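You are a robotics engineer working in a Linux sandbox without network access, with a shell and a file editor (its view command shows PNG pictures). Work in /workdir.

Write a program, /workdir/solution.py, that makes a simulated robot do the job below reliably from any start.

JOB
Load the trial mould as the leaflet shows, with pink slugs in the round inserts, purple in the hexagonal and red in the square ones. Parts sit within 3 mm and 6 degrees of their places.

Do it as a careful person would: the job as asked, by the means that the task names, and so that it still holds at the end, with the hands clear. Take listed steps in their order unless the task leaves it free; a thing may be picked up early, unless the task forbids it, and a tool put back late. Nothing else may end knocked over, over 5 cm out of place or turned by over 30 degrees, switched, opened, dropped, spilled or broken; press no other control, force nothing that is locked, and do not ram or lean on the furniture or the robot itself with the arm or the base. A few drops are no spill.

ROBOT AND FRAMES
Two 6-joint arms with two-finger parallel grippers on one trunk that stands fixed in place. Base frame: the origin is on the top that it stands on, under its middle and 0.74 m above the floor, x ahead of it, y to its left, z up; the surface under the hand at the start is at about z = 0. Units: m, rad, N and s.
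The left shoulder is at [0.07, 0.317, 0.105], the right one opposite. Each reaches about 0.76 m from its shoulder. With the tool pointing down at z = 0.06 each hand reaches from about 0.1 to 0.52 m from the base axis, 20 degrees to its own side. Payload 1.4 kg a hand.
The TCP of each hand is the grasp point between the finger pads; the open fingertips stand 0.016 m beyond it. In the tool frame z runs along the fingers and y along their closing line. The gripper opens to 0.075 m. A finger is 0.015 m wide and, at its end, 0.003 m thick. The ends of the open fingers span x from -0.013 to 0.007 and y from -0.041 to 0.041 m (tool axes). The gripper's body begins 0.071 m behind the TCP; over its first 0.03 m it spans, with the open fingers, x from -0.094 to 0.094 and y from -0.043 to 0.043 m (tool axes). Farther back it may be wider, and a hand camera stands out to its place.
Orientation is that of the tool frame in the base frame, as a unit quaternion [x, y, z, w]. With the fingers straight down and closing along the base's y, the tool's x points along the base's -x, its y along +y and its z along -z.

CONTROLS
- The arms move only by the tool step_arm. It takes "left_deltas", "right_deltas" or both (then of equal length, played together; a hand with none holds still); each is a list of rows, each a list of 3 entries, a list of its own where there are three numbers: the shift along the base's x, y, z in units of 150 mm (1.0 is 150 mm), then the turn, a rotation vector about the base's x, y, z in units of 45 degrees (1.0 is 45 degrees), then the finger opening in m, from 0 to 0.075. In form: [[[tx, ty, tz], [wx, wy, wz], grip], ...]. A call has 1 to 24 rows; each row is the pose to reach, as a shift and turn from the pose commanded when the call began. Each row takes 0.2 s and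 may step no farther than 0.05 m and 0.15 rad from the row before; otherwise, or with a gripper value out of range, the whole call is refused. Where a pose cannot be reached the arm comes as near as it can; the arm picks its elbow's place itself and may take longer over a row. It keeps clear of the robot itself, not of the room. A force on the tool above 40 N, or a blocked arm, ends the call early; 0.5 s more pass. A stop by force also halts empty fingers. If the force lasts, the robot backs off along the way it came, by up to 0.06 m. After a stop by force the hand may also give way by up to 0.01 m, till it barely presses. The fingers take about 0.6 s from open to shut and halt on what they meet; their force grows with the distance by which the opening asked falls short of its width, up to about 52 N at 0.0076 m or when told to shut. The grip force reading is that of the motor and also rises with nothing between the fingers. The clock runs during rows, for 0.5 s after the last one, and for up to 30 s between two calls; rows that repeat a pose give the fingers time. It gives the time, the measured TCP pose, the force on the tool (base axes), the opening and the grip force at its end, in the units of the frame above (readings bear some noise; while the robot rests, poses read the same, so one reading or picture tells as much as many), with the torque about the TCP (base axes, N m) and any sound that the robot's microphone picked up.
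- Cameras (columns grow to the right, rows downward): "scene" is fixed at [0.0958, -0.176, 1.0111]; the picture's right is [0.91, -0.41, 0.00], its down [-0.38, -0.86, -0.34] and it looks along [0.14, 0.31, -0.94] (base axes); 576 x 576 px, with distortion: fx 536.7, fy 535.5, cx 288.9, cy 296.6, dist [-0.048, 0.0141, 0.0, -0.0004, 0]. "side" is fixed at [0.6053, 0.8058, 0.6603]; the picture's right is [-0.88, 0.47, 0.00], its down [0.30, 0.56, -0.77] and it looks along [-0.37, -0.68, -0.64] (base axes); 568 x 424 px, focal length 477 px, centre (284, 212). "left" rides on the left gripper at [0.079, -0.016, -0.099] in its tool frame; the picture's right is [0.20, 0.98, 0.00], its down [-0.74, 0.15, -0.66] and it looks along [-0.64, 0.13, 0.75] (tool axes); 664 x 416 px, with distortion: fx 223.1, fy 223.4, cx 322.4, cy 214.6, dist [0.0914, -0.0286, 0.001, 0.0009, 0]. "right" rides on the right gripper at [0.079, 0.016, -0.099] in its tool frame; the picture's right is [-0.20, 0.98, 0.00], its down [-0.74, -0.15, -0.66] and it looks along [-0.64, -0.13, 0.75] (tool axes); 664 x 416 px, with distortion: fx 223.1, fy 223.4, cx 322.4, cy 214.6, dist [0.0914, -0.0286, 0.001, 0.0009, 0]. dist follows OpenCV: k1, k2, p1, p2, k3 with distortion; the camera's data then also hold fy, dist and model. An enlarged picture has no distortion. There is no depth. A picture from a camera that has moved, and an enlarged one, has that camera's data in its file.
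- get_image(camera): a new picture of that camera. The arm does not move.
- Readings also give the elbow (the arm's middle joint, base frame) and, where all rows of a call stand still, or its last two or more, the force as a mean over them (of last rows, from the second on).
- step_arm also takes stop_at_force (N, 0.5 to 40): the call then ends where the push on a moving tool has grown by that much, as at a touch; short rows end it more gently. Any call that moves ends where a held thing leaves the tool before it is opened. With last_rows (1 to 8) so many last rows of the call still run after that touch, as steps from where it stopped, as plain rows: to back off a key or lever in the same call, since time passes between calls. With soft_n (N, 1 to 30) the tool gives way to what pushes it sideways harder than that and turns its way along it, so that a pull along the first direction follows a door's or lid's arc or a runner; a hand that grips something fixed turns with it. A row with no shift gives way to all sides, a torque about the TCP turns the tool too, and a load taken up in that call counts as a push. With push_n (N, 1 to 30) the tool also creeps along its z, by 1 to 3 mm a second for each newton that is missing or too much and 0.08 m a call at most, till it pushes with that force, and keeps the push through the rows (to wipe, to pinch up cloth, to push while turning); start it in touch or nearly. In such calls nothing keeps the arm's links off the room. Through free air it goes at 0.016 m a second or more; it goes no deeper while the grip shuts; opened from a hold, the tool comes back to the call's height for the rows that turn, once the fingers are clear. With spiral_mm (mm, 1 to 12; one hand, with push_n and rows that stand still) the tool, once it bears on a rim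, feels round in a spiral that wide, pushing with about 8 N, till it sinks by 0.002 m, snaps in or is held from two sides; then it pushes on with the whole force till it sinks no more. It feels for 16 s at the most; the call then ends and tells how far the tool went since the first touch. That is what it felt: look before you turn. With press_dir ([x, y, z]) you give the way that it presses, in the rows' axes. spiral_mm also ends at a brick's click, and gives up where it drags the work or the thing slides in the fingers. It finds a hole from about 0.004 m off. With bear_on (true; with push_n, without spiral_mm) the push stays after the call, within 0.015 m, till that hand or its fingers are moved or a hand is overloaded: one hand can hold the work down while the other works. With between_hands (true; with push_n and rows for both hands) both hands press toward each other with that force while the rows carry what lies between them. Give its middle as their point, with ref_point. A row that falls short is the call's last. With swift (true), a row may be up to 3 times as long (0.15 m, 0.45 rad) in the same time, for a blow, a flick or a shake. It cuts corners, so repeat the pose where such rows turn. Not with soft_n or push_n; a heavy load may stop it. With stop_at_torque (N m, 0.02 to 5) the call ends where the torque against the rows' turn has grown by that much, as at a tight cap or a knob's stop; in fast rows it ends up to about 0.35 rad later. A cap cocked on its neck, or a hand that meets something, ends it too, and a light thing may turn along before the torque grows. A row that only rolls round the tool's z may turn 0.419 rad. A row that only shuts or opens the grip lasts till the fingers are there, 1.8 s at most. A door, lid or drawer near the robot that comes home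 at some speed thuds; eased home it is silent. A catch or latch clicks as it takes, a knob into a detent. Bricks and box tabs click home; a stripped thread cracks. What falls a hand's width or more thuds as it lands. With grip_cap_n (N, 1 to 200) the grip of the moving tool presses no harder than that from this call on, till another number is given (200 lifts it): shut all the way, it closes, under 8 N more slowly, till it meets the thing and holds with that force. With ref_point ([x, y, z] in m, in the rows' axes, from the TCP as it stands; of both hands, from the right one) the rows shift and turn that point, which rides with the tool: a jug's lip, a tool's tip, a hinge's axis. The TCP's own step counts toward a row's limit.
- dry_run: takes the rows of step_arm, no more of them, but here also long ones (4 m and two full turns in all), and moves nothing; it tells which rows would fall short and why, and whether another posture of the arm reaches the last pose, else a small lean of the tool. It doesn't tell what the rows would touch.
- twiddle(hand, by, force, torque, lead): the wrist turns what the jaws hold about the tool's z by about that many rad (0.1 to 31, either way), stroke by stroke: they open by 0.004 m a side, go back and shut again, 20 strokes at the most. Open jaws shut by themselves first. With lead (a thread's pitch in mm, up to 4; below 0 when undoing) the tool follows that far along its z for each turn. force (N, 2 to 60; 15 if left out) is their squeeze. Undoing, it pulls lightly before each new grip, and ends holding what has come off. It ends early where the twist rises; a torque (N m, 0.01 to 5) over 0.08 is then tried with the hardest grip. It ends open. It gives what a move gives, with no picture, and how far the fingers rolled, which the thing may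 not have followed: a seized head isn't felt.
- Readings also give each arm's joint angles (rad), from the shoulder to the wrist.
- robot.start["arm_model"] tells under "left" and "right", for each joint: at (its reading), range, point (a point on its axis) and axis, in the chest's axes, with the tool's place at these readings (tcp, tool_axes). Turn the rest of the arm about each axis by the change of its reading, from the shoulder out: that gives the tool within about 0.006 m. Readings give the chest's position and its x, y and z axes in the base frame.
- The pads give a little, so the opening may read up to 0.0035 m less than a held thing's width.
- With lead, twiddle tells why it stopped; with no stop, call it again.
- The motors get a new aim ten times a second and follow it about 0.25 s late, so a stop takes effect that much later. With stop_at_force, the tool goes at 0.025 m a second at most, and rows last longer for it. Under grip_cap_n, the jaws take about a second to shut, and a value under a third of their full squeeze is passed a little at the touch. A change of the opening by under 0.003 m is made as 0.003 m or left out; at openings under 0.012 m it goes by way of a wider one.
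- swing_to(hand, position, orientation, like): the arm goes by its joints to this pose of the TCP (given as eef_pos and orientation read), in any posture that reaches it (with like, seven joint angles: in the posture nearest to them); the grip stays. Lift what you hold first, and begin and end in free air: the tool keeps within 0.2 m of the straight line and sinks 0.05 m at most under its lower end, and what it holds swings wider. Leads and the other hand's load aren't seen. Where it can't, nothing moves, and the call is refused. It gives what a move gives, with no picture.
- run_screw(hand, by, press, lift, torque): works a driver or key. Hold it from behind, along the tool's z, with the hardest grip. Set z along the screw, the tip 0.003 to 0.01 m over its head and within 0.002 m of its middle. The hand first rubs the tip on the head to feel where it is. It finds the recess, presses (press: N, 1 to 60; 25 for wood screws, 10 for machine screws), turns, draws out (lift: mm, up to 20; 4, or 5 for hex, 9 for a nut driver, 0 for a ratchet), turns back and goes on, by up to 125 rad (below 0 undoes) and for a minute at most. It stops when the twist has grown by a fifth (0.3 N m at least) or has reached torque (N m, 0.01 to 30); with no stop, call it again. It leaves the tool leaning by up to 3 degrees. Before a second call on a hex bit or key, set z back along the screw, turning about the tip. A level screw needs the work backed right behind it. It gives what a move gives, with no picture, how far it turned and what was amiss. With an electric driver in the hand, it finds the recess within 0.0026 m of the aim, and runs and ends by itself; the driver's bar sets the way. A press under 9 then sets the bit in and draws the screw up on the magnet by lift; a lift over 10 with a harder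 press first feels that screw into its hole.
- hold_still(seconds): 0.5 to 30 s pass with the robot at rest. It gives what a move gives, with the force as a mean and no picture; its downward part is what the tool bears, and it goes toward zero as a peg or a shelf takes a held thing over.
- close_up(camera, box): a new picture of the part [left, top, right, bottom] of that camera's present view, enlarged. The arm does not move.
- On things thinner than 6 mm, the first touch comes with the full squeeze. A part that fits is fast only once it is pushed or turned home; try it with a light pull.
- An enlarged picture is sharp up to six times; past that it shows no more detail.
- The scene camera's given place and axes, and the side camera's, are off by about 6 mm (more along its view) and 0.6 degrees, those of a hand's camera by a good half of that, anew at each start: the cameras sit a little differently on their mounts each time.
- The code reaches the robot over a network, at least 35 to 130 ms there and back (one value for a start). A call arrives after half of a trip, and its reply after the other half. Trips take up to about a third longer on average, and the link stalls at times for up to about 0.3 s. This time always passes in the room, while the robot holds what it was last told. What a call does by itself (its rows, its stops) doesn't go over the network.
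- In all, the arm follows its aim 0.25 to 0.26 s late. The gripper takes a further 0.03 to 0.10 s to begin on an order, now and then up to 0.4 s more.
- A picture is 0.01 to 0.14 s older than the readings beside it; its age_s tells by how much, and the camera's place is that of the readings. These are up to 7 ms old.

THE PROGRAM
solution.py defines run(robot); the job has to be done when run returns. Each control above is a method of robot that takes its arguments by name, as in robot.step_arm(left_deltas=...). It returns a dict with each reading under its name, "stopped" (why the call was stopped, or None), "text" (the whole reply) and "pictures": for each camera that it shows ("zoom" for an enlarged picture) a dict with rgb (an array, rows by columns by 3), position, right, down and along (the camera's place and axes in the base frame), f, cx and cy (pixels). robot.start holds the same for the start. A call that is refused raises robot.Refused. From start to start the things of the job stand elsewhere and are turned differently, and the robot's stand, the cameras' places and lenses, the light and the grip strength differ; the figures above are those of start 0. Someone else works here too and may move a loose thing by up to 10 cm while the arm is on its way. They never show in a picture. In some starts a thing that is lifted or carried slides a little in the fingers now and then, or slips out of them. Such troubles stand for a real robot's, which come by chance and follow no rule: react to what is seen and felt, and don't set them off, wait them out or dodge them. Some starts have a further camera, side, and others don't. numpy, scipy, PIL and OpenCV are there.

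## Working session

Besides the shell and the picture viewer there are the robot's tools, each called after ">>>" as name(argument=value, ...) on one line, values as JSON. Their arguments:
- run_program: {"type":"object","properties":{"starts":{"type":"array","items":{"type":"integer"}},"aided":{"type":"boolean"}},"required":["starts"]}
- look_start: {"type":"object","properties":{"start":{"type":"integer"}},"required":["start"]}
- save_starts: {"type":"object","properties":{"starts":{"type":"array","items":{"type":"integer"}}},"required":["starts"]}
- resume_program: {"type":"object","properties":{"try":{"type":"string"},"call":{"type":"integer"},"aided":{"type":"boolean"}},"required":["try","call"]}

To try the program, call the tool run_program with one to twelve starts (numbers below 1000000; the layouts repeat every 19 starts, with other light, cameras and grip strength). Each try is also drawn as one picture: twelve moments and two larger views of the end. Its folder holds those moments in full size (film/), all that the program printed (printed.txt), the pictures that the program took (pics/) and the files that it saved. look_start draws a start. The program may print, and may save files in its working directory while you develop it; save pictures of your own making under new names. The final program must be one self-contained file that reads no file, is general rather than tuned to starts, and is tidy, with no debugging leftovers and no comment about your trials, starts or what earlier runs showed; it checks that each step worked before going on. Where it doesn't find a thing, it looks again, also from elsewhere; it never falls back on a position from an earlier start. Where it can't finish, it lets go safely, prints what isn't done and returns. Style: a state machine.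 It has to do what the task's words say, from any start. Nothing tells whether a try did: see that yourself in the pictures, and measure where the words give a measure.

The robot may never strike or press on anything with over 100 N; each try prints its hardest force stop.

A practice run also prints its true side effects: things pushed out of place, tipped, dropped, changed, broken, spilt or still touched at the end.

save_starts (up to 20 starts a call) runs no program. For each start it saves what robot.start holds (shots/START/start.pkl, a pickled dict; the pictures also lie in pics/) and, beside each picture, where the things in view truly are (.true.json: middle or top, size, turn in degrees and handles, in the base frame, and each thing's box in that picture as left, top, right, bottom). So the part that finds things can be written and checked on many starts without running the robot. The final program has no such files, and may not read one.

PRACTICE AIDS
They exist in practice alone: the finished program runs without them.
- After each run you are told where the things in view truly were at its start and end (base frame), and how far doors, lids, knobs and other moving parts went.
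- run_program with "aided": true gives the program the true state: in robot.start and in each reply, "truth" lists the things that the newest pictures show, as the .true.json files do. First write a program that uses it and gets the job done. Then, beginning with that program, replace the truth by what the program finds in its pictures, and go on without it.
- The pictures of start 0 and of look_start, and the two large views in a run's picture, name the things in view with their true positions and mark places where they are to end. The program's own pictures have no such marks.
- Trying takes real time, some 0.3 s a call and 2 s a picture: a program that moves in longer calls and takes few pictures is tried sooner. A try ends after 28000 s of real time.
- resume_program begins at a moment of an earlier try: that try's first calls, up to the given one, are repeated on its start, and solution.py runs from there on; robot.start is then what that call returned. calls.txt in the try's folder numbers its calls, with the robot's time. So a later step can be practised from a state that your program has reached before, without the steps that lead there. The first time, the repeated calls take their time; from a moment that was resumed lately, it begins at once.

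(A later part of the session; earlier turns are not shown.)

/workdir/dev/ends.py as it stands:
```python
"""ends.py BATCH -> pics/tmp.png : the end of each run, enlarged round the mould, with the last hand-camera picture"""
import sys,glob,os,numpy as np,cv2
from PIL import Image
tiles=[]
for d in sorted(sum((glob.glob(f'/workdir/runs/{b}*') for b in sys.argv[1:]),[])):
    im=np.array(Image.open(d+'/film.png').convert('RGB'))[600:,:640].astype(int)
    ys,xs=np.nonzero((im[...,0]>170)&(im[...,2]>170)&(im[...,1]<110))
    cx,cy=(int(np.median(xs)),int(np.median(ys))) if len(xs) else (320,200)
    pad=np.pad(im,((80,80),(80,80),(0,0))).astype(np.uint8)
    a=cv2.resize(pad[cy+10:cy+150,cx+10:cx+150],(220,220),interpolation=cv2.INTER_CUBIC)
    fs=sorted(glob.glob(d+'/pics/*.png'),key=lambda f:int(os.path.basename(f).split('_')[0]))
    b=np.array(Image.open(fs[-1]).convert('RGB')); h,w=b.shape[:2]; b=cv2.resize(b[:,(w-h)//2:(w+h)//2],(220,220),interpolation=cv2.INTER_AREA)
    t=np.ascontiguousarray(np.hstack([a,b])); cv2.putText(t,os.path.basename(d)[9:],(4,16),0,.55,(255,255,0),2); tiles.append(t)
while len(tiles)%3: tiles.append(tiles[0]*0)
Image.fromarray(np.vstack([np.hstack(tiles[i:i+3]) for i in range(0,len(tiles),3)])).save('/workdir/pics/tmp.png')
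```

View /workdir/pics/ends044.png

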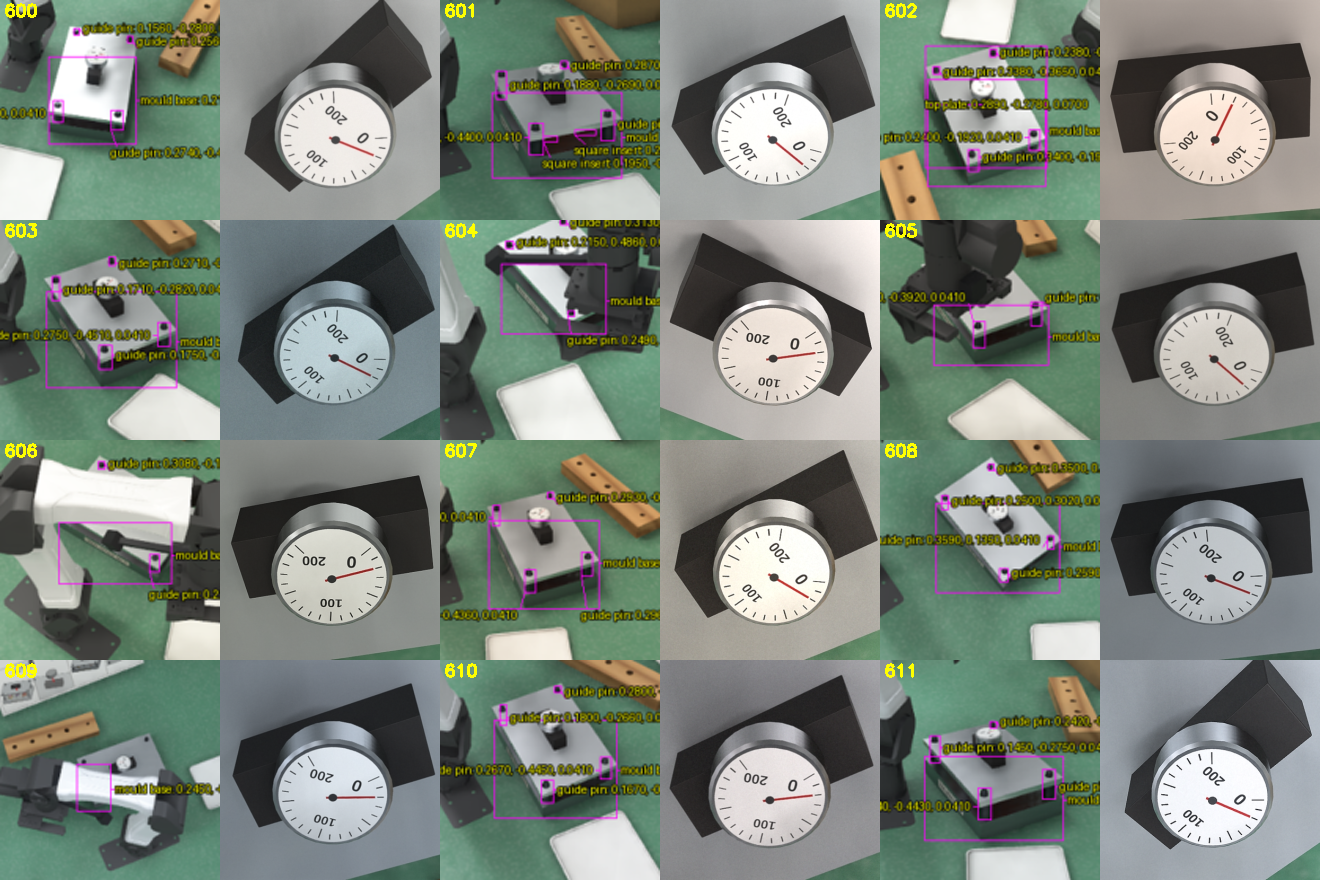

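View /workdir/pics/open044.png

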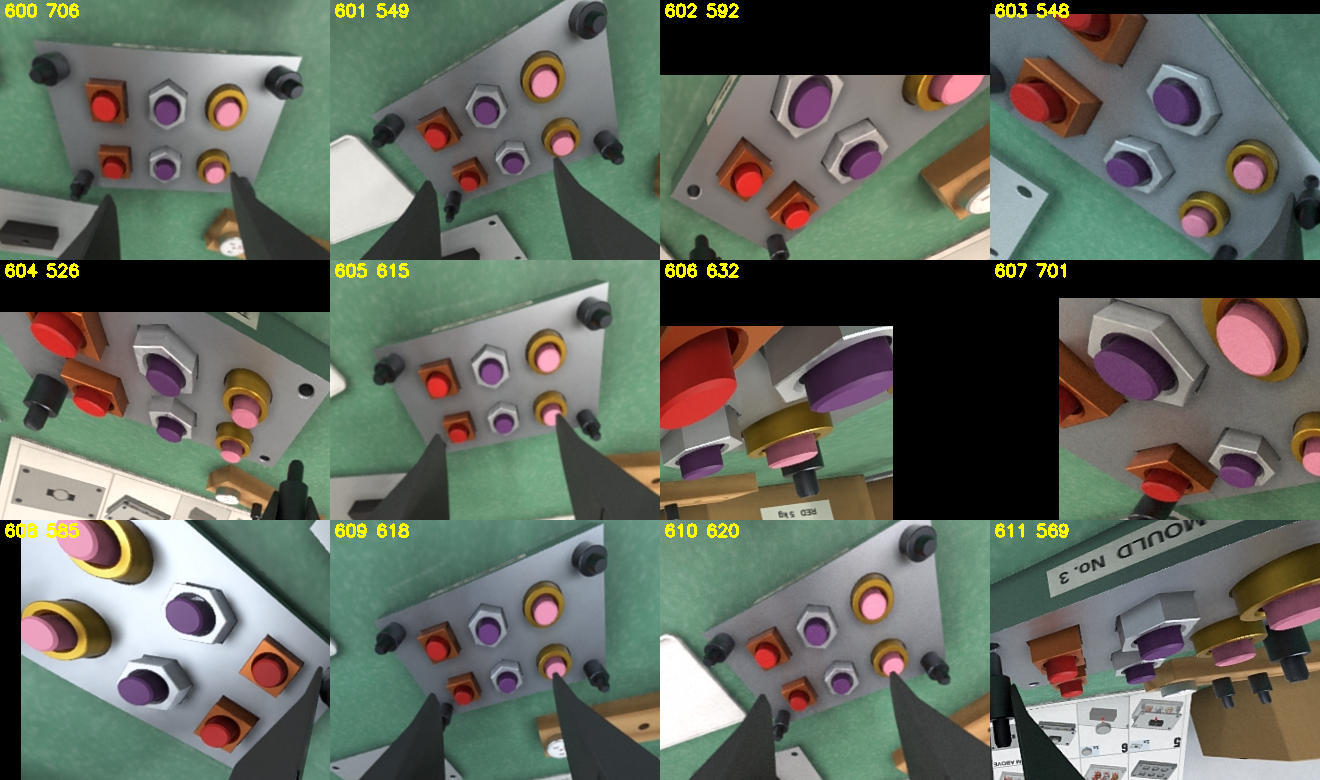

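>>> run_program(starts=[612,613,614,615,616,617,618,4242,55501,160803,480017,912345])

```text
start 612: the program ran to its end; ended at 754 s after 691 calls; force stops 0; side effects: none; picture: runs/045_start612/film.png
truly, at the start (base frame, m): mould base middle [0.246, -0.359, 0.014], turned -89.0 degrees; round insert middle [0.2, -0.196, 0.014], turned -66.0 degrees; silicone slug middle [0.189, -0.66, 0.015], turned -78.0 degrees; hexagonal insert middle [0.099, -0.116, 0.014], turned -47.0 degrees; round insert middle [0.273, -0.054, 0.014], turned -87.0 degrees; silicone slug middle [0.227, -0.597, 0.015], turned -78.0 degrees; silicone slug middle [0.166, -0.555, 0.015], turned -78.0 degrees; square insert middle [0.253, -0.118, 0.014], turned -95.0 degrees; silicone slug middle [0.238, -0.65, 0.015], turned -78.0 degrees; square insert middle [0.141, -0.209, 0.014], turned -75.0 degrees; silicone slug middle [0.178, -0.608, 0.015], turned -78.0 degrees; guide pin middle [0.381, -0.106, 0.041], turned -70.0 degrees; hexagonal insert middle [0.295, -0.178, 0.014], turned -94.0 degrees; guide pin middle [0.397, -0.151, 0.041], turned -70.0 degrees; guide pin middle [0.414, -0.196, 0.041], turned -70.0 degrees; guide pin middle [0.43, -0.241, 0.041], turned -70.0 degrees
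truly, at the end (base frame, m): mould base middle [0.246, -0.359, 0.014], turned -89.0 degrees; round insert middle [0.218, -0.31, 0.028], turned -108.0 degrees; silicone slug middle [0.274, -0.309, 0.041], turned -19.0 degrees; hexagonal insert middle [0.218, -0.359, 0.028], turned 151.0 degrees; round insert middle [0.274, -0.309, 0.028], turned -127.0 degrees; silicone slug middle [0.275, -0.358, 0.041], turned -35.0 degrees; silicone slug middle [0.217, -0.359, 0.041], turned -47.0 degrees; square insert middle [0.275, -0.408, 0.028], turned -90.0 degrees; silicone slug middle [0.276, -0.409, 0.041], turned -35.0 degrees; square insert middle [0.219, -0.409, 0.028], turned -179.0 degrees; silicone slug middle [0.219, -0.409, 0.041], turned -32.0 degrees; guide pin middle [0.297, -0.444, 0.041], turned -131.0 degrees; hexagonal insert middle [0.274, -0.358, 0.028], turned -89.0 degrees; guide pin middle [0.196, -0.273, 0.041], turned -119.0 degrees; guide pin middle [0.197, -0.445, 0.041], turned -146.0 degrees; guide pin middle [0.296, -0.272, 0.041], turned -71.0 degrees
PICK: the pink slug is not where it was

start 613: the program ran to its end; ended at 655 s after 565 calls; force stops 0; side effects: none; picture: runs/045_start613/film.png
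truly, at the start (base frame, m): mould base middle [0.217, -0.353, 0.014], turned -107.0 degrees; round insert middle [0.199, -0.19, 0.014], turned -103.0 degrees; silicone slug middle [0.137, -0.665, 0.015], turned -111.0 degrees; hexagonal insert middle [0.191, -0.051, 0.014], turned -46.0 degrees; round insert middle [0.267, -0.055, 0.014], turned -85.0 degrees; silicone slug middle [0.203, -0.633, 0.015], turned -111.0 degrees; silicone slug middle [0.176, -0.564, 0.015], turned -111.0 degrees; square insert middle [0.282, -0.133, 0.014], turned -79.0 degrees; silicone slug middle [0.184, -0.683, 0.015], turned -111.0 degrees; square insert middle [0.109, -0.163, 0.014], turned -82.0 degrees; silicone slug middle [0.156, -0.615, 0.015], turned -111.0 degrees; guide pin middle [0.453, -0.171, 0.041], turned -106.0 degrees; hexagonal insert middle [0.278, -0.19, 0.014], turned -83.0 degrees; guide pin middle [0.439, -0.217, 0.041], turned -106.0 degrees; guide pin middle [0.425, -0.263, 0.041], turned -106.0 degrees; guide pin middle [0.412, -0.309, 0.041], turned -106.0 degrees
truly, at the end (base frame, m): mould base middle [0.217, -0.353, 0.014], turned -107.0 degrees; round insert middle [0.205, -0.297, 0.028], turned -150.0 degrees; silicone slug middle [0.259, -0.313, 0.041], turned -45.0 degrees; round insert middle [0.258, -0.313, 0.028], turned -137.0 degrees; silicone slug middle [0.244, -0.361, 0.041], turned -66.0 degrees; silicone slug middle [0.189, -0.345, 0.041], turned -112.0 degrees; square insert middle [0.229, -0.408, 0.028], turned -107.0 degrees; silicone slug middle [0.229, -0.409, 0.041], turned -84.0 degrees; silicone slug middle [0.176, -0.393, 0.041], turned -125.0 degrees; guide pin middle [0.239, -0.45, 0.041], turned -151.0 degrees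; hexagonal insert middle [0.19, -0.344, 0.028], turned -167.0 degrees; guide pin middle [0.29, -0.285, 0.041], turned -124.0 degrees; guide pin middle [0.194, -0.256, 0.041], turned -121.0 degrees; guide pin middle [0.144, -0.42, 0.041], turned 162.0 degrees; silicone slug middle [0.205, -0.296, 0.041], turned -85.0 degrees; top plate middle [0.216, -0.353, 0.07], turned -107.0 degrees

start 614: the program ran to its end; ended at 720 s after 635 calls; force stops 0; side effects: none; picture: runs/045_start614/film.png
truly, at the start (base frame, m): mould base middle [0.23, -0.365, 0.014], turned -91.0 degrees; round insert middle [0.197, -0.141, 0.014], turned -100.0 degrees; silicone slug middle [0.167, -0.644, 0.015], turned -115.0 degrees; hexagonal insert middle [0.067, -0.105, 0.014], turned -103.0 degrees; round insert middle [0.263, -0.056, 0.014], turned -104.0 degrees; silicone slug middle [0.235, -0.616, 0.015], turned -115.0 degrees; silicone slug middle [0.212, -0.546, 0.015], turned -115.0 degrees; square insert middle [0.305, -0.129, 0.014], turned -52.0 degrees; silicone slug middle [0.212, -0.665, 0.015], turned -115.0 degrees; square insert middle [0.123, -0.098, 0.014], turned -124.0 degrees; silicone slug middle [0.189, -0.595, 0.015], turned -115.0 degrees; guide pin middle [0.442, -0.009, 0.041], turned -101.0 degrees; hexagonal insert middle [0.401, -0.32, 0.014], turned -61.0 degrees; guide pin middle [0.433, -0.056, 0.041], turned -101.0 degrees; guide pin middle [0.424, -0.103, 0.041], turned -101.0 degrees; guide pin middle [0.415, -0.15, 0.041], turned -101.0 degrees
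truly, at the end (base frame, m): mould base middle [0.23, -0.365, 0.014], turned -91.0 degrees; round insert middle [0.203, -0.315, 0.028], turned 167.0 degrees; hexagonal insert middle [0.201, -0.365, 0.028], turned -151.0 degrees; round insert middle [0.259, -0.316, 0.028], turned -160.0 degrees; silicone slug middle [0.258, -0.365, 0.041], turned -72.0 degrees; silicone slug middle [0.2, -0.364, 0.041], turned -120.0 degrees; square insert middle [0.257, -0.416, 0.028], turned -91.0 degrees; silicone slug middle [0.257, -0.416, 0.041], turned -76.0 degrees; square insert middle [0.201, -0.415, 0.028], turned 179.0 degrees; silicone slug middle [0.2, -0.415, 0.041], turned -116.0 degrees; guide pin middle [0.278, -0.452, 0.041], turned -25.0 degrees; hexagonal insert middle [0.258, -0.366, 0.028], turned -31.0 degrees; guide pin middle [0.281, -0.28, 0.041], turned -103.0 degrees; guide pin middle [0.178, -0.45, 0.041], turned 79.0 degrees; guide pin middle [0.181, -0.278, 0.041], turned -88.0 degrees; silicone slug middle [0.203, -0.316, 0.041], turned -100.0 degrees

start 615: the program ran to its end; ended at 860 s after 751 calls; force stops 0; side effects: none; picture: runs/045_start615/film.png
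truly, at the start (base frame, m): mould base middle [0.281, -0.307, 0.014], turned -83.0 degrees; round insert middle [0.163, -0.257, 0.014], turned -80.0 degrees; silicone slug middle [0.191, -0.585, 0.015], turned -107.0 degrees; hexagonal insert middle [0.13, -0.049, 0.014], turned -47.0 degrees; round insert middle [0.453, 0.01, 0.014], turned -104.0 degrees; silicone slug middle [0.254, -0.548, 0.015], turned -107.0 degrees; silicone slug middle [0.222, -0.482, 0.015], turned -107.0 degrees; square insert middle [0.365, -0.069, 0.014], turned -50.0 degrees; silicone slug middle [0.239, -0.599, 0.015], turned -107.0 degrees; square insert middle [0.195, -0.075, 0.014], turned -117.0 degrees; silicone slug middle [0.206, -0.533, 0.015], turned -107.0 degrees; guide pin middle [0.467, -0.096, 0.041], turned -93.0 degrees; hexagonal insert middle [0.269, -0.12, 0.014], turned -119.0 degrees; guide pin middle [0.464, -0.144, 0.041], turned -93.0 degrees; guide pin middle [0.462, -0.192, 0.041], turned -93.0 degrees; guide pin middle [0.459, -0.24, 0.041], turned -93.0 degrees
truly, at the end (base frame, m): mould base middle [0.281, -0.307, 0.014], turned -83.0 degrees; round insert middle [0.247, -0.26, 0.028], turned -58.0 degrees; silicone slug middle [0.303, -0.253, 0.041], turned -41.0 degrees; hexagonal insert middle [0.253, -0.31, 0.028], turned -144.0 degrees; round insert middle [0.303, -0.254, 0.028], turned -134.0 degrees; square insert middle [0.315, -0.353, 0.028], turned -83.0 degrees; silicone slug middle [0.315, -0.353, 0.041], turned -54.0 degrees; square insert middle [0.259, -0.36, 0.028], turned -173.0 degrees; guide pin middle [0.32, -0.216, 0.041], turned -117.0 degrees; hexagonal insert middle [0.309, -0.303, 0.028], turned -143.0 degrees; guide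 pin middle [0.34, -0.386, 0.041], turned -90.0 degrees; guide pin middle [0.241, -0.398, 0.041], turned 7.0 degrees; guide pin middle [0.221, -0.227, 0.041], turned -132.0 degrees; top plate middle [0.281, -0.307, 0.07], turned -84.0 degrees; dial thermometer middle [0.281, -0.308, 0.084], turned -148.0 degrees; raw silicone box middle [0.675, 0.2, 0.08], turned -88.0 degrees
PICK: the guide pin has left the fingers
PICK: the lid has left the fingers

start 616: the program ran to its end; ended at 746 s after 674 calls; force stops 0; side effects: none; picture: runs/045_start616/film.png
truly, at the start (base frame, m): mould base middle [0.238, 0.362, 0.014], turned -93.0 degrees; round insert middle [0.259, 0.567, 0.014], turned -78.0 degrees; silicone slug middle [0.12, 0.041, 0.015], turned -83.0 degrees; hexagonal insert middle [0.075, 0.637, 0.014], turned -42.0 degrees; round insert middle [0.289, 0.689, 0.014], turned -79.0 degrees; silicone slug middle [0.163, 0.1, 0.015], turned -83.0 degrees; silicone slug middle [0.107, 0.148, 0.015], turned -83.0 degrees; square insert middle [0.148, 0.499, 0.014], turned -87.0 degrees; silicone slug middle [0.17, 0.047, 0.015], turned -83.0 degrees; square insert middle [0.072, 0.495, 0.014], turned -122.0 degrees; silicone slug middle [0.113, 0.094, 0.015], turned -83.0 degrees; guide pin middle [0.448, 0.631, 0.041], turned -101.0 degrees; hexagonal insert middle [0.295, 0.512, 0.014], turned -102.0 degrees; guide pin middle [0.439, 0.584, 0.041], turned -101.0 degrees; guide pin middle [0.43, 0.537, 0.041], turned -101.0 degrees; guide pin middle [0.421, 0.49, 0.041], turned -101.0 degrees
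truly, at the end (base frame, m): mould base middle [0.238, 0.362, 0.014], turned -93.0 degrees; round insert middle [0.213, 0.413, 0.028], turned -98.0 degrees; silicone slug middle [0.268, 0.41, 0.041], turned 16.0 degrees; hexagonal insert middle [0.266, 0.36, 0.028], turned -153.0 degrees; round insert middle [0.269, 0.41, 0.028], turned 104.0 degrees; silicone slug middle [0.266, 0.36, 0.041], turned -12.0 degrees; silicone slug middle [0.209, 0.364, 0.041], turned 79.0 degrees; square insert middle [0.263, 0.31, 0.028], turned 177.0 degrees; silicone slug middle [0.262, 0.31, 0.041], turned -25.0 degrees; square insert middle [0.207, 0.314, 0.028], turned -93.0 degrees; silicone slug middle [0.208, 0.314, 0.041], turned 33.0 degrees; guide pin middle [0.283, 0.273, 0.041], turned -105.0 degrees; hexagonal insert middle [0.209, 0.363, 0.028], turned -93.0 degrees; guide pin middle [0.293, 0.445, 0.041], turned -115.0 degrees; guide pin middle [0.193, 0.45, 0.041], turned -87.0 degrees; guide pin middle [0.183, 0.279, 0.041], turned -100.0 degrees
PICK: the hexagonal insert is not where it was

start 617: the program ran to its end; ended at 736 s after 677 calls; force stops 0; side effects: none; picture: runs/045_start617/film.png
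truly, at the start (base frame, m): mould base middle [0.222, -0.339, 0.014], turned -103.0 degrees; round insert middle [0.195, -0.184, 0.014], turned -113.0 degrees; silicone slug middle [0.166, -0.654, 0.015], turned -77.0 degrees; hexagonal insert middle [0.151, -0.045, 0.014], turned -90.0 degrees; round insert middle [0.334, -0.012, 0.014], turned -64.0 degrees; silicone slug middle [0.202, -0.59, 0.015], turned -77.0 degrees; silicone slug middle [0.141, -0.548, 0.015], turned -77.0 degrees; square insert middle [0.339, -0.212, 0.014], turned -99.0 degrees; silicone slug middle [0.215, -0.642, 0.015], turned -77.0 degrees; square insert middle [0.32, -0.118, 0.014], turned -96.0 degrees; silicone slug middle [0.154, -0.601, 0.015], turned -77.0 degrees; guide pin middle [0.458, -0.095, 0.041], turned -96.0 degrees; hexagonal insert middle [0.28, -0.191, 0.014], turned -87.0 degrees; guide pin middle [0.453, -0.142, 0.041], turned -96.0 degrees; guide pin middle [0.447, -0.19, 0.041], turned -96.0 degrees; guide pin middle [0.442, -0.238, 0.041], turned -96.0 degrees
truly, at the end (base frame, m): mould base middle [0.222, -0.339, 0.014], turned -103.0 degrees; round insert middle [0.206, -0.284, 0.028], turned -159.0 degrees; silicone slug middle [0.261, -0.296, 0.041], turned 2.0 degrees; hexagonal insert middle [0.25, -0.345, 0.028], turned -162.0 degrees; round insert middle [0.26, -0.296, 0.028], turned -103.0 degrees; silicone slug middle [0.249, -0.346, 0.041], turned -32.0 degrees; silicone slug middle [0.195, -0.334, 0.041], turned -44.0 degrees; square insert middle [0.184, -0.382, 0.028], turned 167.0 degrees; silicone slug middle [0.239, -0.394, 0.041], turned -45.0 degrees; square insert middle [0.238, -0.394, 0.028], turned -102.0 degrees; silicone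 slug middle [0.185, -0.382, 0.041], turned -61.0 degrees; guide pin middle [0.289, -0.266, 0.041], turned -109.0 degrees; hexagonal insert middle [0.195, -0.333, 0.028], turned -43.0 degrees; guide pin middle [0.252, -0.434, 0.041], turned -172.0 degrees; guide pin middle [0.192, -0.244, 0.041], turned -127.0 degrees; guide pin middle [0.154, -0.412, 0.041], turned 170.0 degrees

start 618: the program ran to its end; ended at 751 s after 681 calls; force stops 0; side effects: none; picture: runs/045_start618/film.png
truly, at the start (base frame, m): mould base middle [0.222, -0.349, 0.014], turned -92.0 degrees; round insert middle [0.211, -0.205, 0.014], turned -73.0 degrees; silicone slug middle [0.132, -0.655, 0.015], turned -82.0 degrees; hexagonal insert middle [0.13, -0.049, 0.014], turned -70.0 degrees; round insert middle [0.262, -0.042, 0.014], turned -109.0 degrees; silicone slug middle [0.174, -0.595, 0.015], turned -82.0 degrees; silicone slug middle [0.117, -0.548, 0.015], turned -82.0 degrees; square insert middle [0.253, -0.123, 0.014], turned -79.0 degrees; silicone slug middle [0.181, -0.649, 0.015], turned -82.0 degrees; square insert middle [0.15, -0.212, 0.014], turned -89.0 degrees; silicone slug middle [0.124, -0.602, 0.015], turned -82.0 degrees; guide pin middle [0.432, -0.038, 0.041], turned -112.0 degrees; hexagonal insert middle [0.279, -0.216, 0.014], turned -89.0 degrees; guide pin middle [0.414, -0.082, 0.041], turned -112.0 degrees; guide pin middle [0.396, -0.127, 0.041], turned -112.0 degrees; guide pin middle [0.378, -0.172, 0.041], turned -112.0 degrees
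truly, at the end (base frame, m): mould base middle [0.222, -0.349, 0.014], turned -92.0 degrees; round insert middle [0.196, -0.298, 0.028], turned -115.0 degrees; silicone slug middle [0.252, -0.299, 0.041], turned -16.0 degrees; hexagonal insert middle [0.193, -0.348, 0.028], turned 88.0 degrees; round insert middle [0.252, -0.301, 0.028], turned 159.0 degrees; silicone slug middle [0.25, -0.35, 0.041], turned -39.0 degrees; silicone slug middle [0.192, -0.348, 0.041], turned -70.0 degrees; square insert middle [0.247, -0.4, 0.028], turned -92.0 degrees; silicone slug middle [0.246, -0.4, 0.041], turned -41.0 degrees; square insert middle [0.191, -0.398, 0.028], turned -92.0 degrees; silicone slug middle [0.191, -0.397, 0.041], turned -70.0 degrees; guide pin middle [0.275, -0.265, 0.041], turned -175.0 degrees; hexagonal insert middle [0.249, -0.35, 0.028], turned -152.0 degrees; guide pin middle [0.268, -0.437, 0.041], turned 168.0 degrees; guide pin middle [0.168, -0.433, 0.041], turned 136.0 degrees; guide pin middle [0.175, -0.261, 0.041], turned -136.0 degrees
PICK: the hexagonal insert is not where it was

start 4242: the program ran to its end; ended at 728 s after 658 calls; force stops 0; side effects: none; picture: runs/045_start4242/film.png
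truly, at the start (base frame, m): mould base middle [0.217, -0.353, 0.014], turned -107.0 degrees; round insert middle [0.199, -0.19, 0.014], turned -103.0 degrees; silicone slug middle [0.137, -0.665, 0.015], turned -111.0 degrees; hexagonal insert middle [0.191, -0.051, 0.014], turned -46.0 degrees; round insert middle [0.267, -0.055, 0.014], turned -85.0 degrees; silicone slug middle [0.203, -0.633, 0.015], turned -111.0 degrees; silicone slug middle [0.176, -0.564, 0.015], turned -111.0 degrees; square insert middle [0.282, -0.133, 0.014], turned -79.0 degrees; silicone slug middle [0.184, -0.683, 0.015], turned -111.0 degrees; square insert middle [0.109, -0.163, 0.014], turned -82.0 degrees; silicone slug middle [0.156, -0.615, 0.015], turned -111.0 degrees; guide pin middle [0.453, -0.171, 0.041], turned -106.0 degrees; hexagonal insert middle [0.278, -0.19, 0.014], turned -83.0 degrees; guide pin middle [0.439, -0.217, 0.041], turned -106.0 degrees; guide pin middle [0.425, -0.263, 0.041], turned -106.0 degrees; guide pin middle [0.412, -0.309, 0.041], turned -106.0 degrees
truly, at the end (base frame, m): mould base middle [0.217, -0.353, 0.014], turned -107.0 degrees; round insert middle [0.205, -0.296, 0.028], turned -137.0 degrees; silicone slug middle [0.259, -0.312, 0.041], turned -39.0 degrees; hexagonal insert middle [0.244, -0.361, 0.028], turned -107.0 degrees; round insert middle [0.258, -0.313, 0.028], turned -139.0 degrees; silicone slug middle [0.243, -0.361, 0.041], turned -70.0 degrees; silicone slug middle [0.19, -0.345, 0.041], turned -99.0 degrees; square insert middle [0.229, -0.409, 0.028], turned -107.0 degrees; silicone slug middle [0.228, -0.408, 0.041], turned -81.0 degrees; square insert middle [0.175, -0.392, 0.028], turned -107.0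 degrees; silicone slug middle [0.174, -0.392, 0.041], turned -115.0 degrees; guide pin middle [0.239, -0.449, 0.041], turned -166.0 degrees; hexagonal insert middle [0.19, -0.344, 0.028], turned -47.0 degrees; guide pin middle [0.29, -0.285, 0.041], turned -116.0 degrees; guide pin middle [0.194, -0.256, 0.041], turned -130.0 degrees; guide pin middle [0.144, -0.42, 0.041], turned 161.0 degrees
PICK: the guide pin has left the fingers

start 55501: the program ran to its end; ended at 780 s after 677 calls; force stops 0; side effects: none; picture: runs/045_start55501/film.png
truly, at the start (base frame, m): mould base middle [0.224, -0.355, 0.014], turned -94.0 degrees; round insert middle [0.211, -0.136, 0.014], turned -92.0 degrees; silicone slug middle [0.16, -0.642, 0.015], turned -96.0 degrees; hexagonal insert middle [0.169, -0.016, 0.014], turned -53.0 degrees; round insert middle [0.29, -0.044, 0.014], turned -113.0 degrees; silicone slug middle [0.215, -0.593, 0.015], turned -96.0 degrees; silicone slug middle [0.171, -0.534, 0.015], turned -96.0 degrees; square insert middle [0.274, -0.109, 0.014], turned -103.0 degrees; silicone slug middle [0.21, -0.647, 0.015], turned -96.0 degrees; square insert middle [0.147, -0.134, 0.014], turned -74.0 degrees; silicone slug middle [0.166, -0.588, 0.015], turned -96.0 degrees; guide pin middle [0.38, -0.139, 0.041], turned -68.0 degrees; hexagonal insert middle [0.27, -0.212, 0.014], turned -108.0 degrees; guide pin middle [0.397, -0.183, 0.041], turned -68.0 degrees; guide pin middle [0.415, -0.228, 0.041], turned -68.0 degrees; guide pin middle [0.433, -0.273, 0.041], turned -68.0 degrees
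truly, at the end (base frame, m): mould base middle [0.224, -0.355, 0.014], turned -94.0 degrees; silicone slug middle [0.255, -0.308, 0.041], turned -26.0 degrees; hexagonal insert middle [0.252, -0.357, 0.028], turned -94.0 degrees; silicone slug middle [0.252, -0.358, 0.041], turned -55.0 degrees; silicone slug middle [0.196, -0.354, 0.041], turned -86.0 degrees; square insert middle [0.248, -0.407, 0.028], turned 176.0 degrees; silicone slug middle [0.248, -0.406, 0.041], turned -55.0 degrees; silicone slug middle [0.193, -0.404, 0.041], turned -98.0 degrees; guide pin middle [0.18, -0.266, 0.041], turned -120.0 degrees; hexagonal insert middle [0.196, -0.354, 0.028], turned 146.0 degrees; guide pin middle [0.168, -0.438, 0.041], turned -176.0 degrees; guide pin middle [0.267, -0.445, 0.041], turned -118.0 degrees; guide pin middle [0.28, -0.273, 0.041], turned -57.0 degrees; silicone slug middle [0.2, -0.303, 0.041], turned -73.0 degrees; top plate middle [0.224, -0.355, 0.07], turned -94.0 degrees; dial thermometer middle [0.224, -0.356, 0.084], turned -160.0 degrees
PICK: the hexagonal insert is not where it was

start 160803: the program ran to its end; ended at 712 s after 641 calls; force stops 0; side effects: none; picture: runs/045_start160803/film.png
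truly, at the start (base frame, m): mould base middle [0.23, -0.365, 0.014], turned -91.0 degrees; round insert middle [0.197, -0.141, 0.014], turned -100.0 degrees; silicone slug middle [0.167, -0.644, 0.015], turned -115.0 degrees; hexagonal insert middle [0.067, -0.105, 0.014], turned -103.0 degrees; round insert middle [0.263, -0.056, 0.014], turned -104.0 degrees; silicone slug middle [0.235, -0.616, 0.015], turned -115.0 degrees; silicone slug middle [0.212, -0.546, 0.015], turned -115.0 degrees; square insert middle [0.305, -0.129, 0.014], turned -52.0 degrees; silicone slug middle [0.212, -0.665, 0.015], turned -115.0 degrees; square insert middle [0.123, -0.098, 0.014], turned -124.0 degrees; silicone slug middle [0.189, -0.595, 0.015], turned -115.0 degrees; guide pin middle [0.442, -0.009, 0.041], turned -101.0 degrees; hexagonal insert middle [0.401, -0.32, 0.014], turned -61.0 degrees; guide pin middle [0.433, -0.056, 0.041], turned -101.0 degrees; guide pin middle [0.424, -0.103, 0.041], turned -101.0 degrees; guide pin middle [0.415, -0.15, 0.041], turned -101.0 degrees
truly, at the end (base frame, m): mould base middle [0.23, -0.365, 0.014], turned -91.0 degrees; round insert middle [0.203, -0.315, 0.028], turned 174.0 degrees; silicone slug middle [0.259, -0.316, 0.041], turned -43.0 degrees; hexagonal insert middle [0.202, -0.365, 0.028], turned 29.0 degrees; round insert middle [0.259, -0.316, 0.028], turned -156.0 degrees; silicone slug middle [0.259, -0.365, 0.041], turned -73.0 degrees; silicone slug middle [0.203, -0.364, 0.041], turned -118.0 degrees; square insert middle [0.257, -0.416, 0.028], turned -91.0 degrees; silicone slug middle [0.256, -0.416, 0.041], turned -72.0 degrees; square insert middle [0.201, -0.415, 0.028], turned 179.0 degrees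; silicone slug middle [0.201, -0.415, 0.041], turned -117.0 degrees; guide pin middle [0.278, -0.452, 0.041], turned 171.0 degrees; hexagonal insert middle [0.258, -0.366, 0.028], turned -31.0 degrees; guide pin middle [0.281, -0.28, 0.041], turned -128.0 degrees; guide pin middle [0.178, -0.451, 0.041], turned 80.0 degrees; guide pin middle [0.181, -0.278, 0.041], turned -73.0 degrees

start 480017: the program ran to its end; ended at 769 s after 666 calls; force stops 0; side effects: none; picture: runs/045_start480017/film.png
truly, at the start (base frame, m): mould base middle [0.245, -0.332, 0.014], turned -92.0 degrees; round insert middle [0.25, -0.136, 0.014], turned -75.0 degrees; silicone slug middle [0.104, -0.648, 0.015], turned -91.0 degrees; hexagonal insert middle [0.168, -0.084, 0.014], turned -62.0 degrees; round insert middle [0.268, -0.028, 0.014], turned -100.0 degrees; silicone slug middle [0.155, -0.595, 0.015], turned -91.0 degrees; silicone slug middle [0.107, -0.54, 0.015], turned -91.0 degrees; square insert middle [0.135, -0.236, 0.014], turned -73.0 degrees; silicone slug middle [0.154, -0.649, 0.015], turned -91.0 degrees; square insert middle [0.13, -0.158, 0.014], turned -122.0 degrees; silicone slug middle [0.105, -0.594, 0.015], turned -91.0 degrees; guide pin middle [0.418, -0.101, 0.041], turned -94.0 degrees; hexagonal insert middle [0.248, -0.188, 0.014], turned -93.0 degrees; guide pin middle [0.415, -0.148, 0.041], turned -94.0 degrees; guide pin middle [0.411, -0.196, 0.041], turned -94.0 degrees; guide pin middle [0.408, -0.244, 0.041], turned -94.0 degrees
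truly, at the end (base frame, m): mould base middle [0.245, -0.332, 0.014], turned -92.0 degrees; round insert middle [0.219, -0.282, 0.028], turned -147.0 degrees; hexagonal insert middle [0.273, -0.333, 0.028], turned -152.0 degrees; round insert middle [0.275, -0.283, 0.028], turned -147.0 degrees; silicone slug middle [0.274, -0.334, 0.041], turned -21.0 degrees; square insert middle [0.215, -0.382, 0.028], turned -91.0 degrees; silicone slug middle [0.273, -0.384, 0.041], turned -34.0 degrees; square insert middle [0.272, -0.383, 0.028], turned 89.0 degrees; guide pin middle [0.298, -0.248, 0.041], turned -90.0 degrees; hexagonal insert middle [0.217, -0.332, 0.028], turned 148.0 degrees; guide pin middle [0.293, -0.42, 0.041], turned -124.0 degrees; guide pin middle [0.192, -0.417, 0.041], turned -167.0 degrees; guide pin middle [0.198, -0.245, 0.041], turned -128.0 degrees; top plate middle [0.245, -0.332, 0.07], turned -92.0 degrees; dial thermometer middle [0.245, -0.333, 0.084], turned -169.0 degrees; raw silicone box middle [0.625, 0.15, 0.08], turned -88.0 degrees

start 912345: the program ran to its end; ended at 1316 s after 1057 calls; force stops 0; side effects: none; picture: runs/045_start912345/film.png
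truly, at the start (base frame, m): mould base middle [0.213, -0.347, 0.014], turned -77.0 degrees; round insert middle [0.113, -0.199, 0.014], turned -78.0 degrees; silicone slug middle [0.158, -0.634, 0.015], turned -101.0 degrees; hexagonal insert middle [0.12, -0.056, 0.014], turned -76.0 degrees; round insert middle [0.182, -0.124, 0.014], turned -128.0 degrees; silicone slug middle [0.217, -0.591, 0.015], turned -101.0 degrees; silicone slug middle [0.179, -0.528, 0.015], turned -101.0 degrees; square insert middle [0.339, -0.115, 0.014], turned -56.0 degrees; silicone slug middle [0.207, -0.644, 0.015], turned -101.0 degrees; square insert middle [0.25, -0.107, 0.014], turned -123.0 degrees; silicone slug middle [0.168, -0.581, 0.015], turned -101.0 degrees; guide pin middle [0.448, -0.028, 0.041], turned -100.0 degrees; hexagonal insert middle [0.32, -0.201, 0.014], turned -94.0 degrees; guide pin middle [0.439, -0.075, 0.041], turned -100.0 degrees; guide pin middle [0.431, -0.123, 0.041], turned -100.0 degrees; guide pin middle [0.422, -0.17, 0.041], turned -100.0 degrees
truly, at the end (base frame, m): mould base middle [0.213, -0.347, 0.014], turned -77.0 degrees; round insert middle [0.175, -0.305, 0.028], turned -139.0 degrees; silicone slug middle [0.228, -0.292, 0.041], turned -46.0 degrees; hexagonal insert middle [0.186, -0.354, 0.028], turned 163.0 degrees; round insert middle [0.229, -0.292, 0.028], turned -30.0 degrees; silicone slug middle [0.241, -0.34, 0.041], turned -59.0 degrees; silicone slug middle [0.186, -0.353, 0.041], turned -96.0 degrees; square insert middle [0.252, -0.389, 0.028], turned -76.0 degrees; silicone slug middle [0.252, -0.39, 0.041], turned -75.0 degrees; square insert middle [0.197, -0.402, 0.028], turned 103.0 degrees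; silicone slug middle [0.197, -0.401, 0.041], turned -85.0 degrees; guide pin middle [0.282, -0.42, 0.041], turned -166.0 degrees; hexagonal insert middle [0.24, -0.341, 0.028], turned -137.0 degrees; guide pin middle [0.242, -0.252, 0.041], turned -144.0 degrees; guide pin middle [0.185, -0.443, 0.041], turned 167.0 degrees; guide pin middle [0.145, -0.275, 0.041], turned -138.0 degrees
CARRY: the round insert has left the fingers
PICK: the round insert is not where it was
CARRY: the round insert has left the fingers
CARRY: the round insert has left the fingers
PICK: the round insert has left the fingers
PICK: the guide pin has left the fingers
```

```bash
cd /workdir && cmp solution.py dev/final_044.py && echo same && python dev/ends.py 045 && cp pics/tmp.png pics/ends_045.png && python dev/open_mould.py 045 && cp pics/tmp.png pics/open_045.png && ls -la pics/ends_045.png pics/open_045.png
```

```text
same
-rw-r--r-- 1 agent agent 1549553 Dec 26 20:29 pics/ends_045.png
-rw-r--r-- 1 agent agent 1320871 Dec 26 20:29 pics/open_045.png
```

View /workdir/pics/ends_045.png

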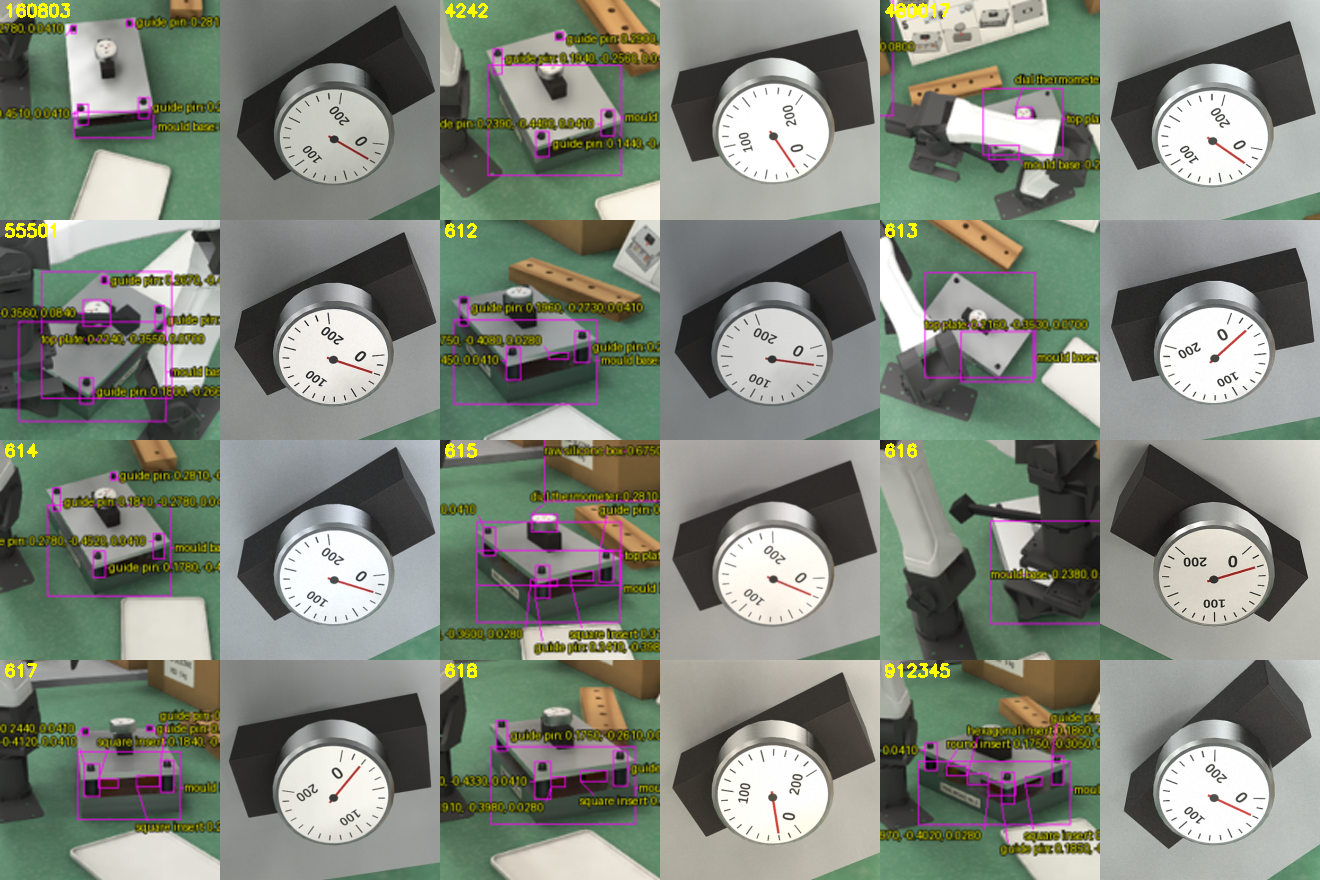

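View /workdir/pics/open_045.png

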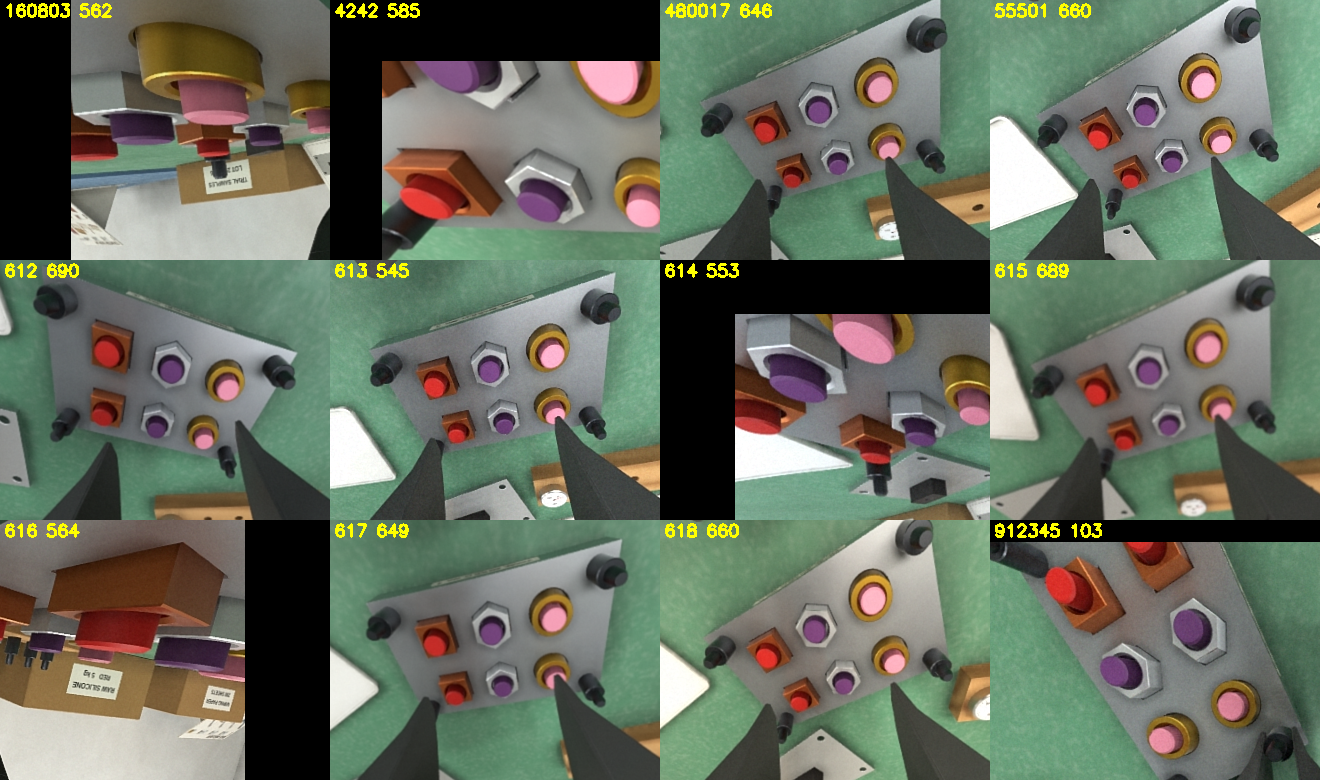

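```bash
cd /workdir && cat dev/open_mould.py; ls; ls -d */*045* 2>/dev/null | head -20
```

```text
"""open_mould.py BATCH -> pics/tmp.png : for each run the last hand-camera picture that shows pink, purple and red slugs close together"""
import sys,glob,os,numpy as np,cv2
from PIL import Image
tiles=[]
for d in sorted(sum((glob.glob(f'/workdir/runs/{b}*') for b in sys.argv[1:]),[])):
    fs=sorted(glob.glob(d+'/pics/*_right.png')+glob.glob(d+'/pics/*_left.png'),key=lambda f:-int(os.path.basename(f).split('_')[0]))
    got=[]
    for f in fs[:60]:
        im=np.array(Image.open(f).convert('RGB')); h,s,v=np.moveaxis(cv2.cvtColor(cv2.GaussianBlur(im.astype(np.float32)/255,(0,0),1),cv2.COLOR_RGB2HSV),-1,0)
        ms=[((h>322)|(h<4))&(s>.18)&(s<.55)&(v>.4),(h>255)&(h<315)&(s>.25)&(v>.12),((h>346)|(h<8))&(s>.58)&(v>.2)]
        ms=[cv2.erode(m.astype(np.uint8),np.ones((3,3),np.uint8))>0 for m in ms]
        got.append((min(m.sum() for m in ms),f,im,ms[1]))
        if sum(g[0]>150 for g in got)>=5: break
    n,f,im,m=max(got,key=lambda g:g[0]); ys,xs=np.nonzero(m); cx,cy=int(xs.mean()),int(ys.mean())
    t=np.ascontiguousarray(np.pad(im,((200,200),(200,200),(0,0)))[cy+70:cy+330,cx+35:cx+365]); cv2.putText(t,os.path.basename(d)[9:]+' '+os.path.basename(f)[:3],(4,16),0,.55,(255,255,0),2); tiles.append(t)
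while len(tiles)%4: tiles.append(tiles[0]*0)
Image.fromarray(np.vstack([np.hstack(tiles[i:i+4]) for i in range(0,len(tiles),4)])).save('/workdir/pics/tmp.png')
cases
dev
pics
runs
shots
solution.py
start0
pics/ends_045.png
pics/open_045.png
runs/045_start160803
runs/045_start4242
runs/045_start480017
runs/045_start55501
runs/045_start612
runs/045_start613
runs/045_start614
runs/045_start615
runs/045_start616
runs/045_start617
runs/045_start618
runs/045_start912345
shots/1045
```

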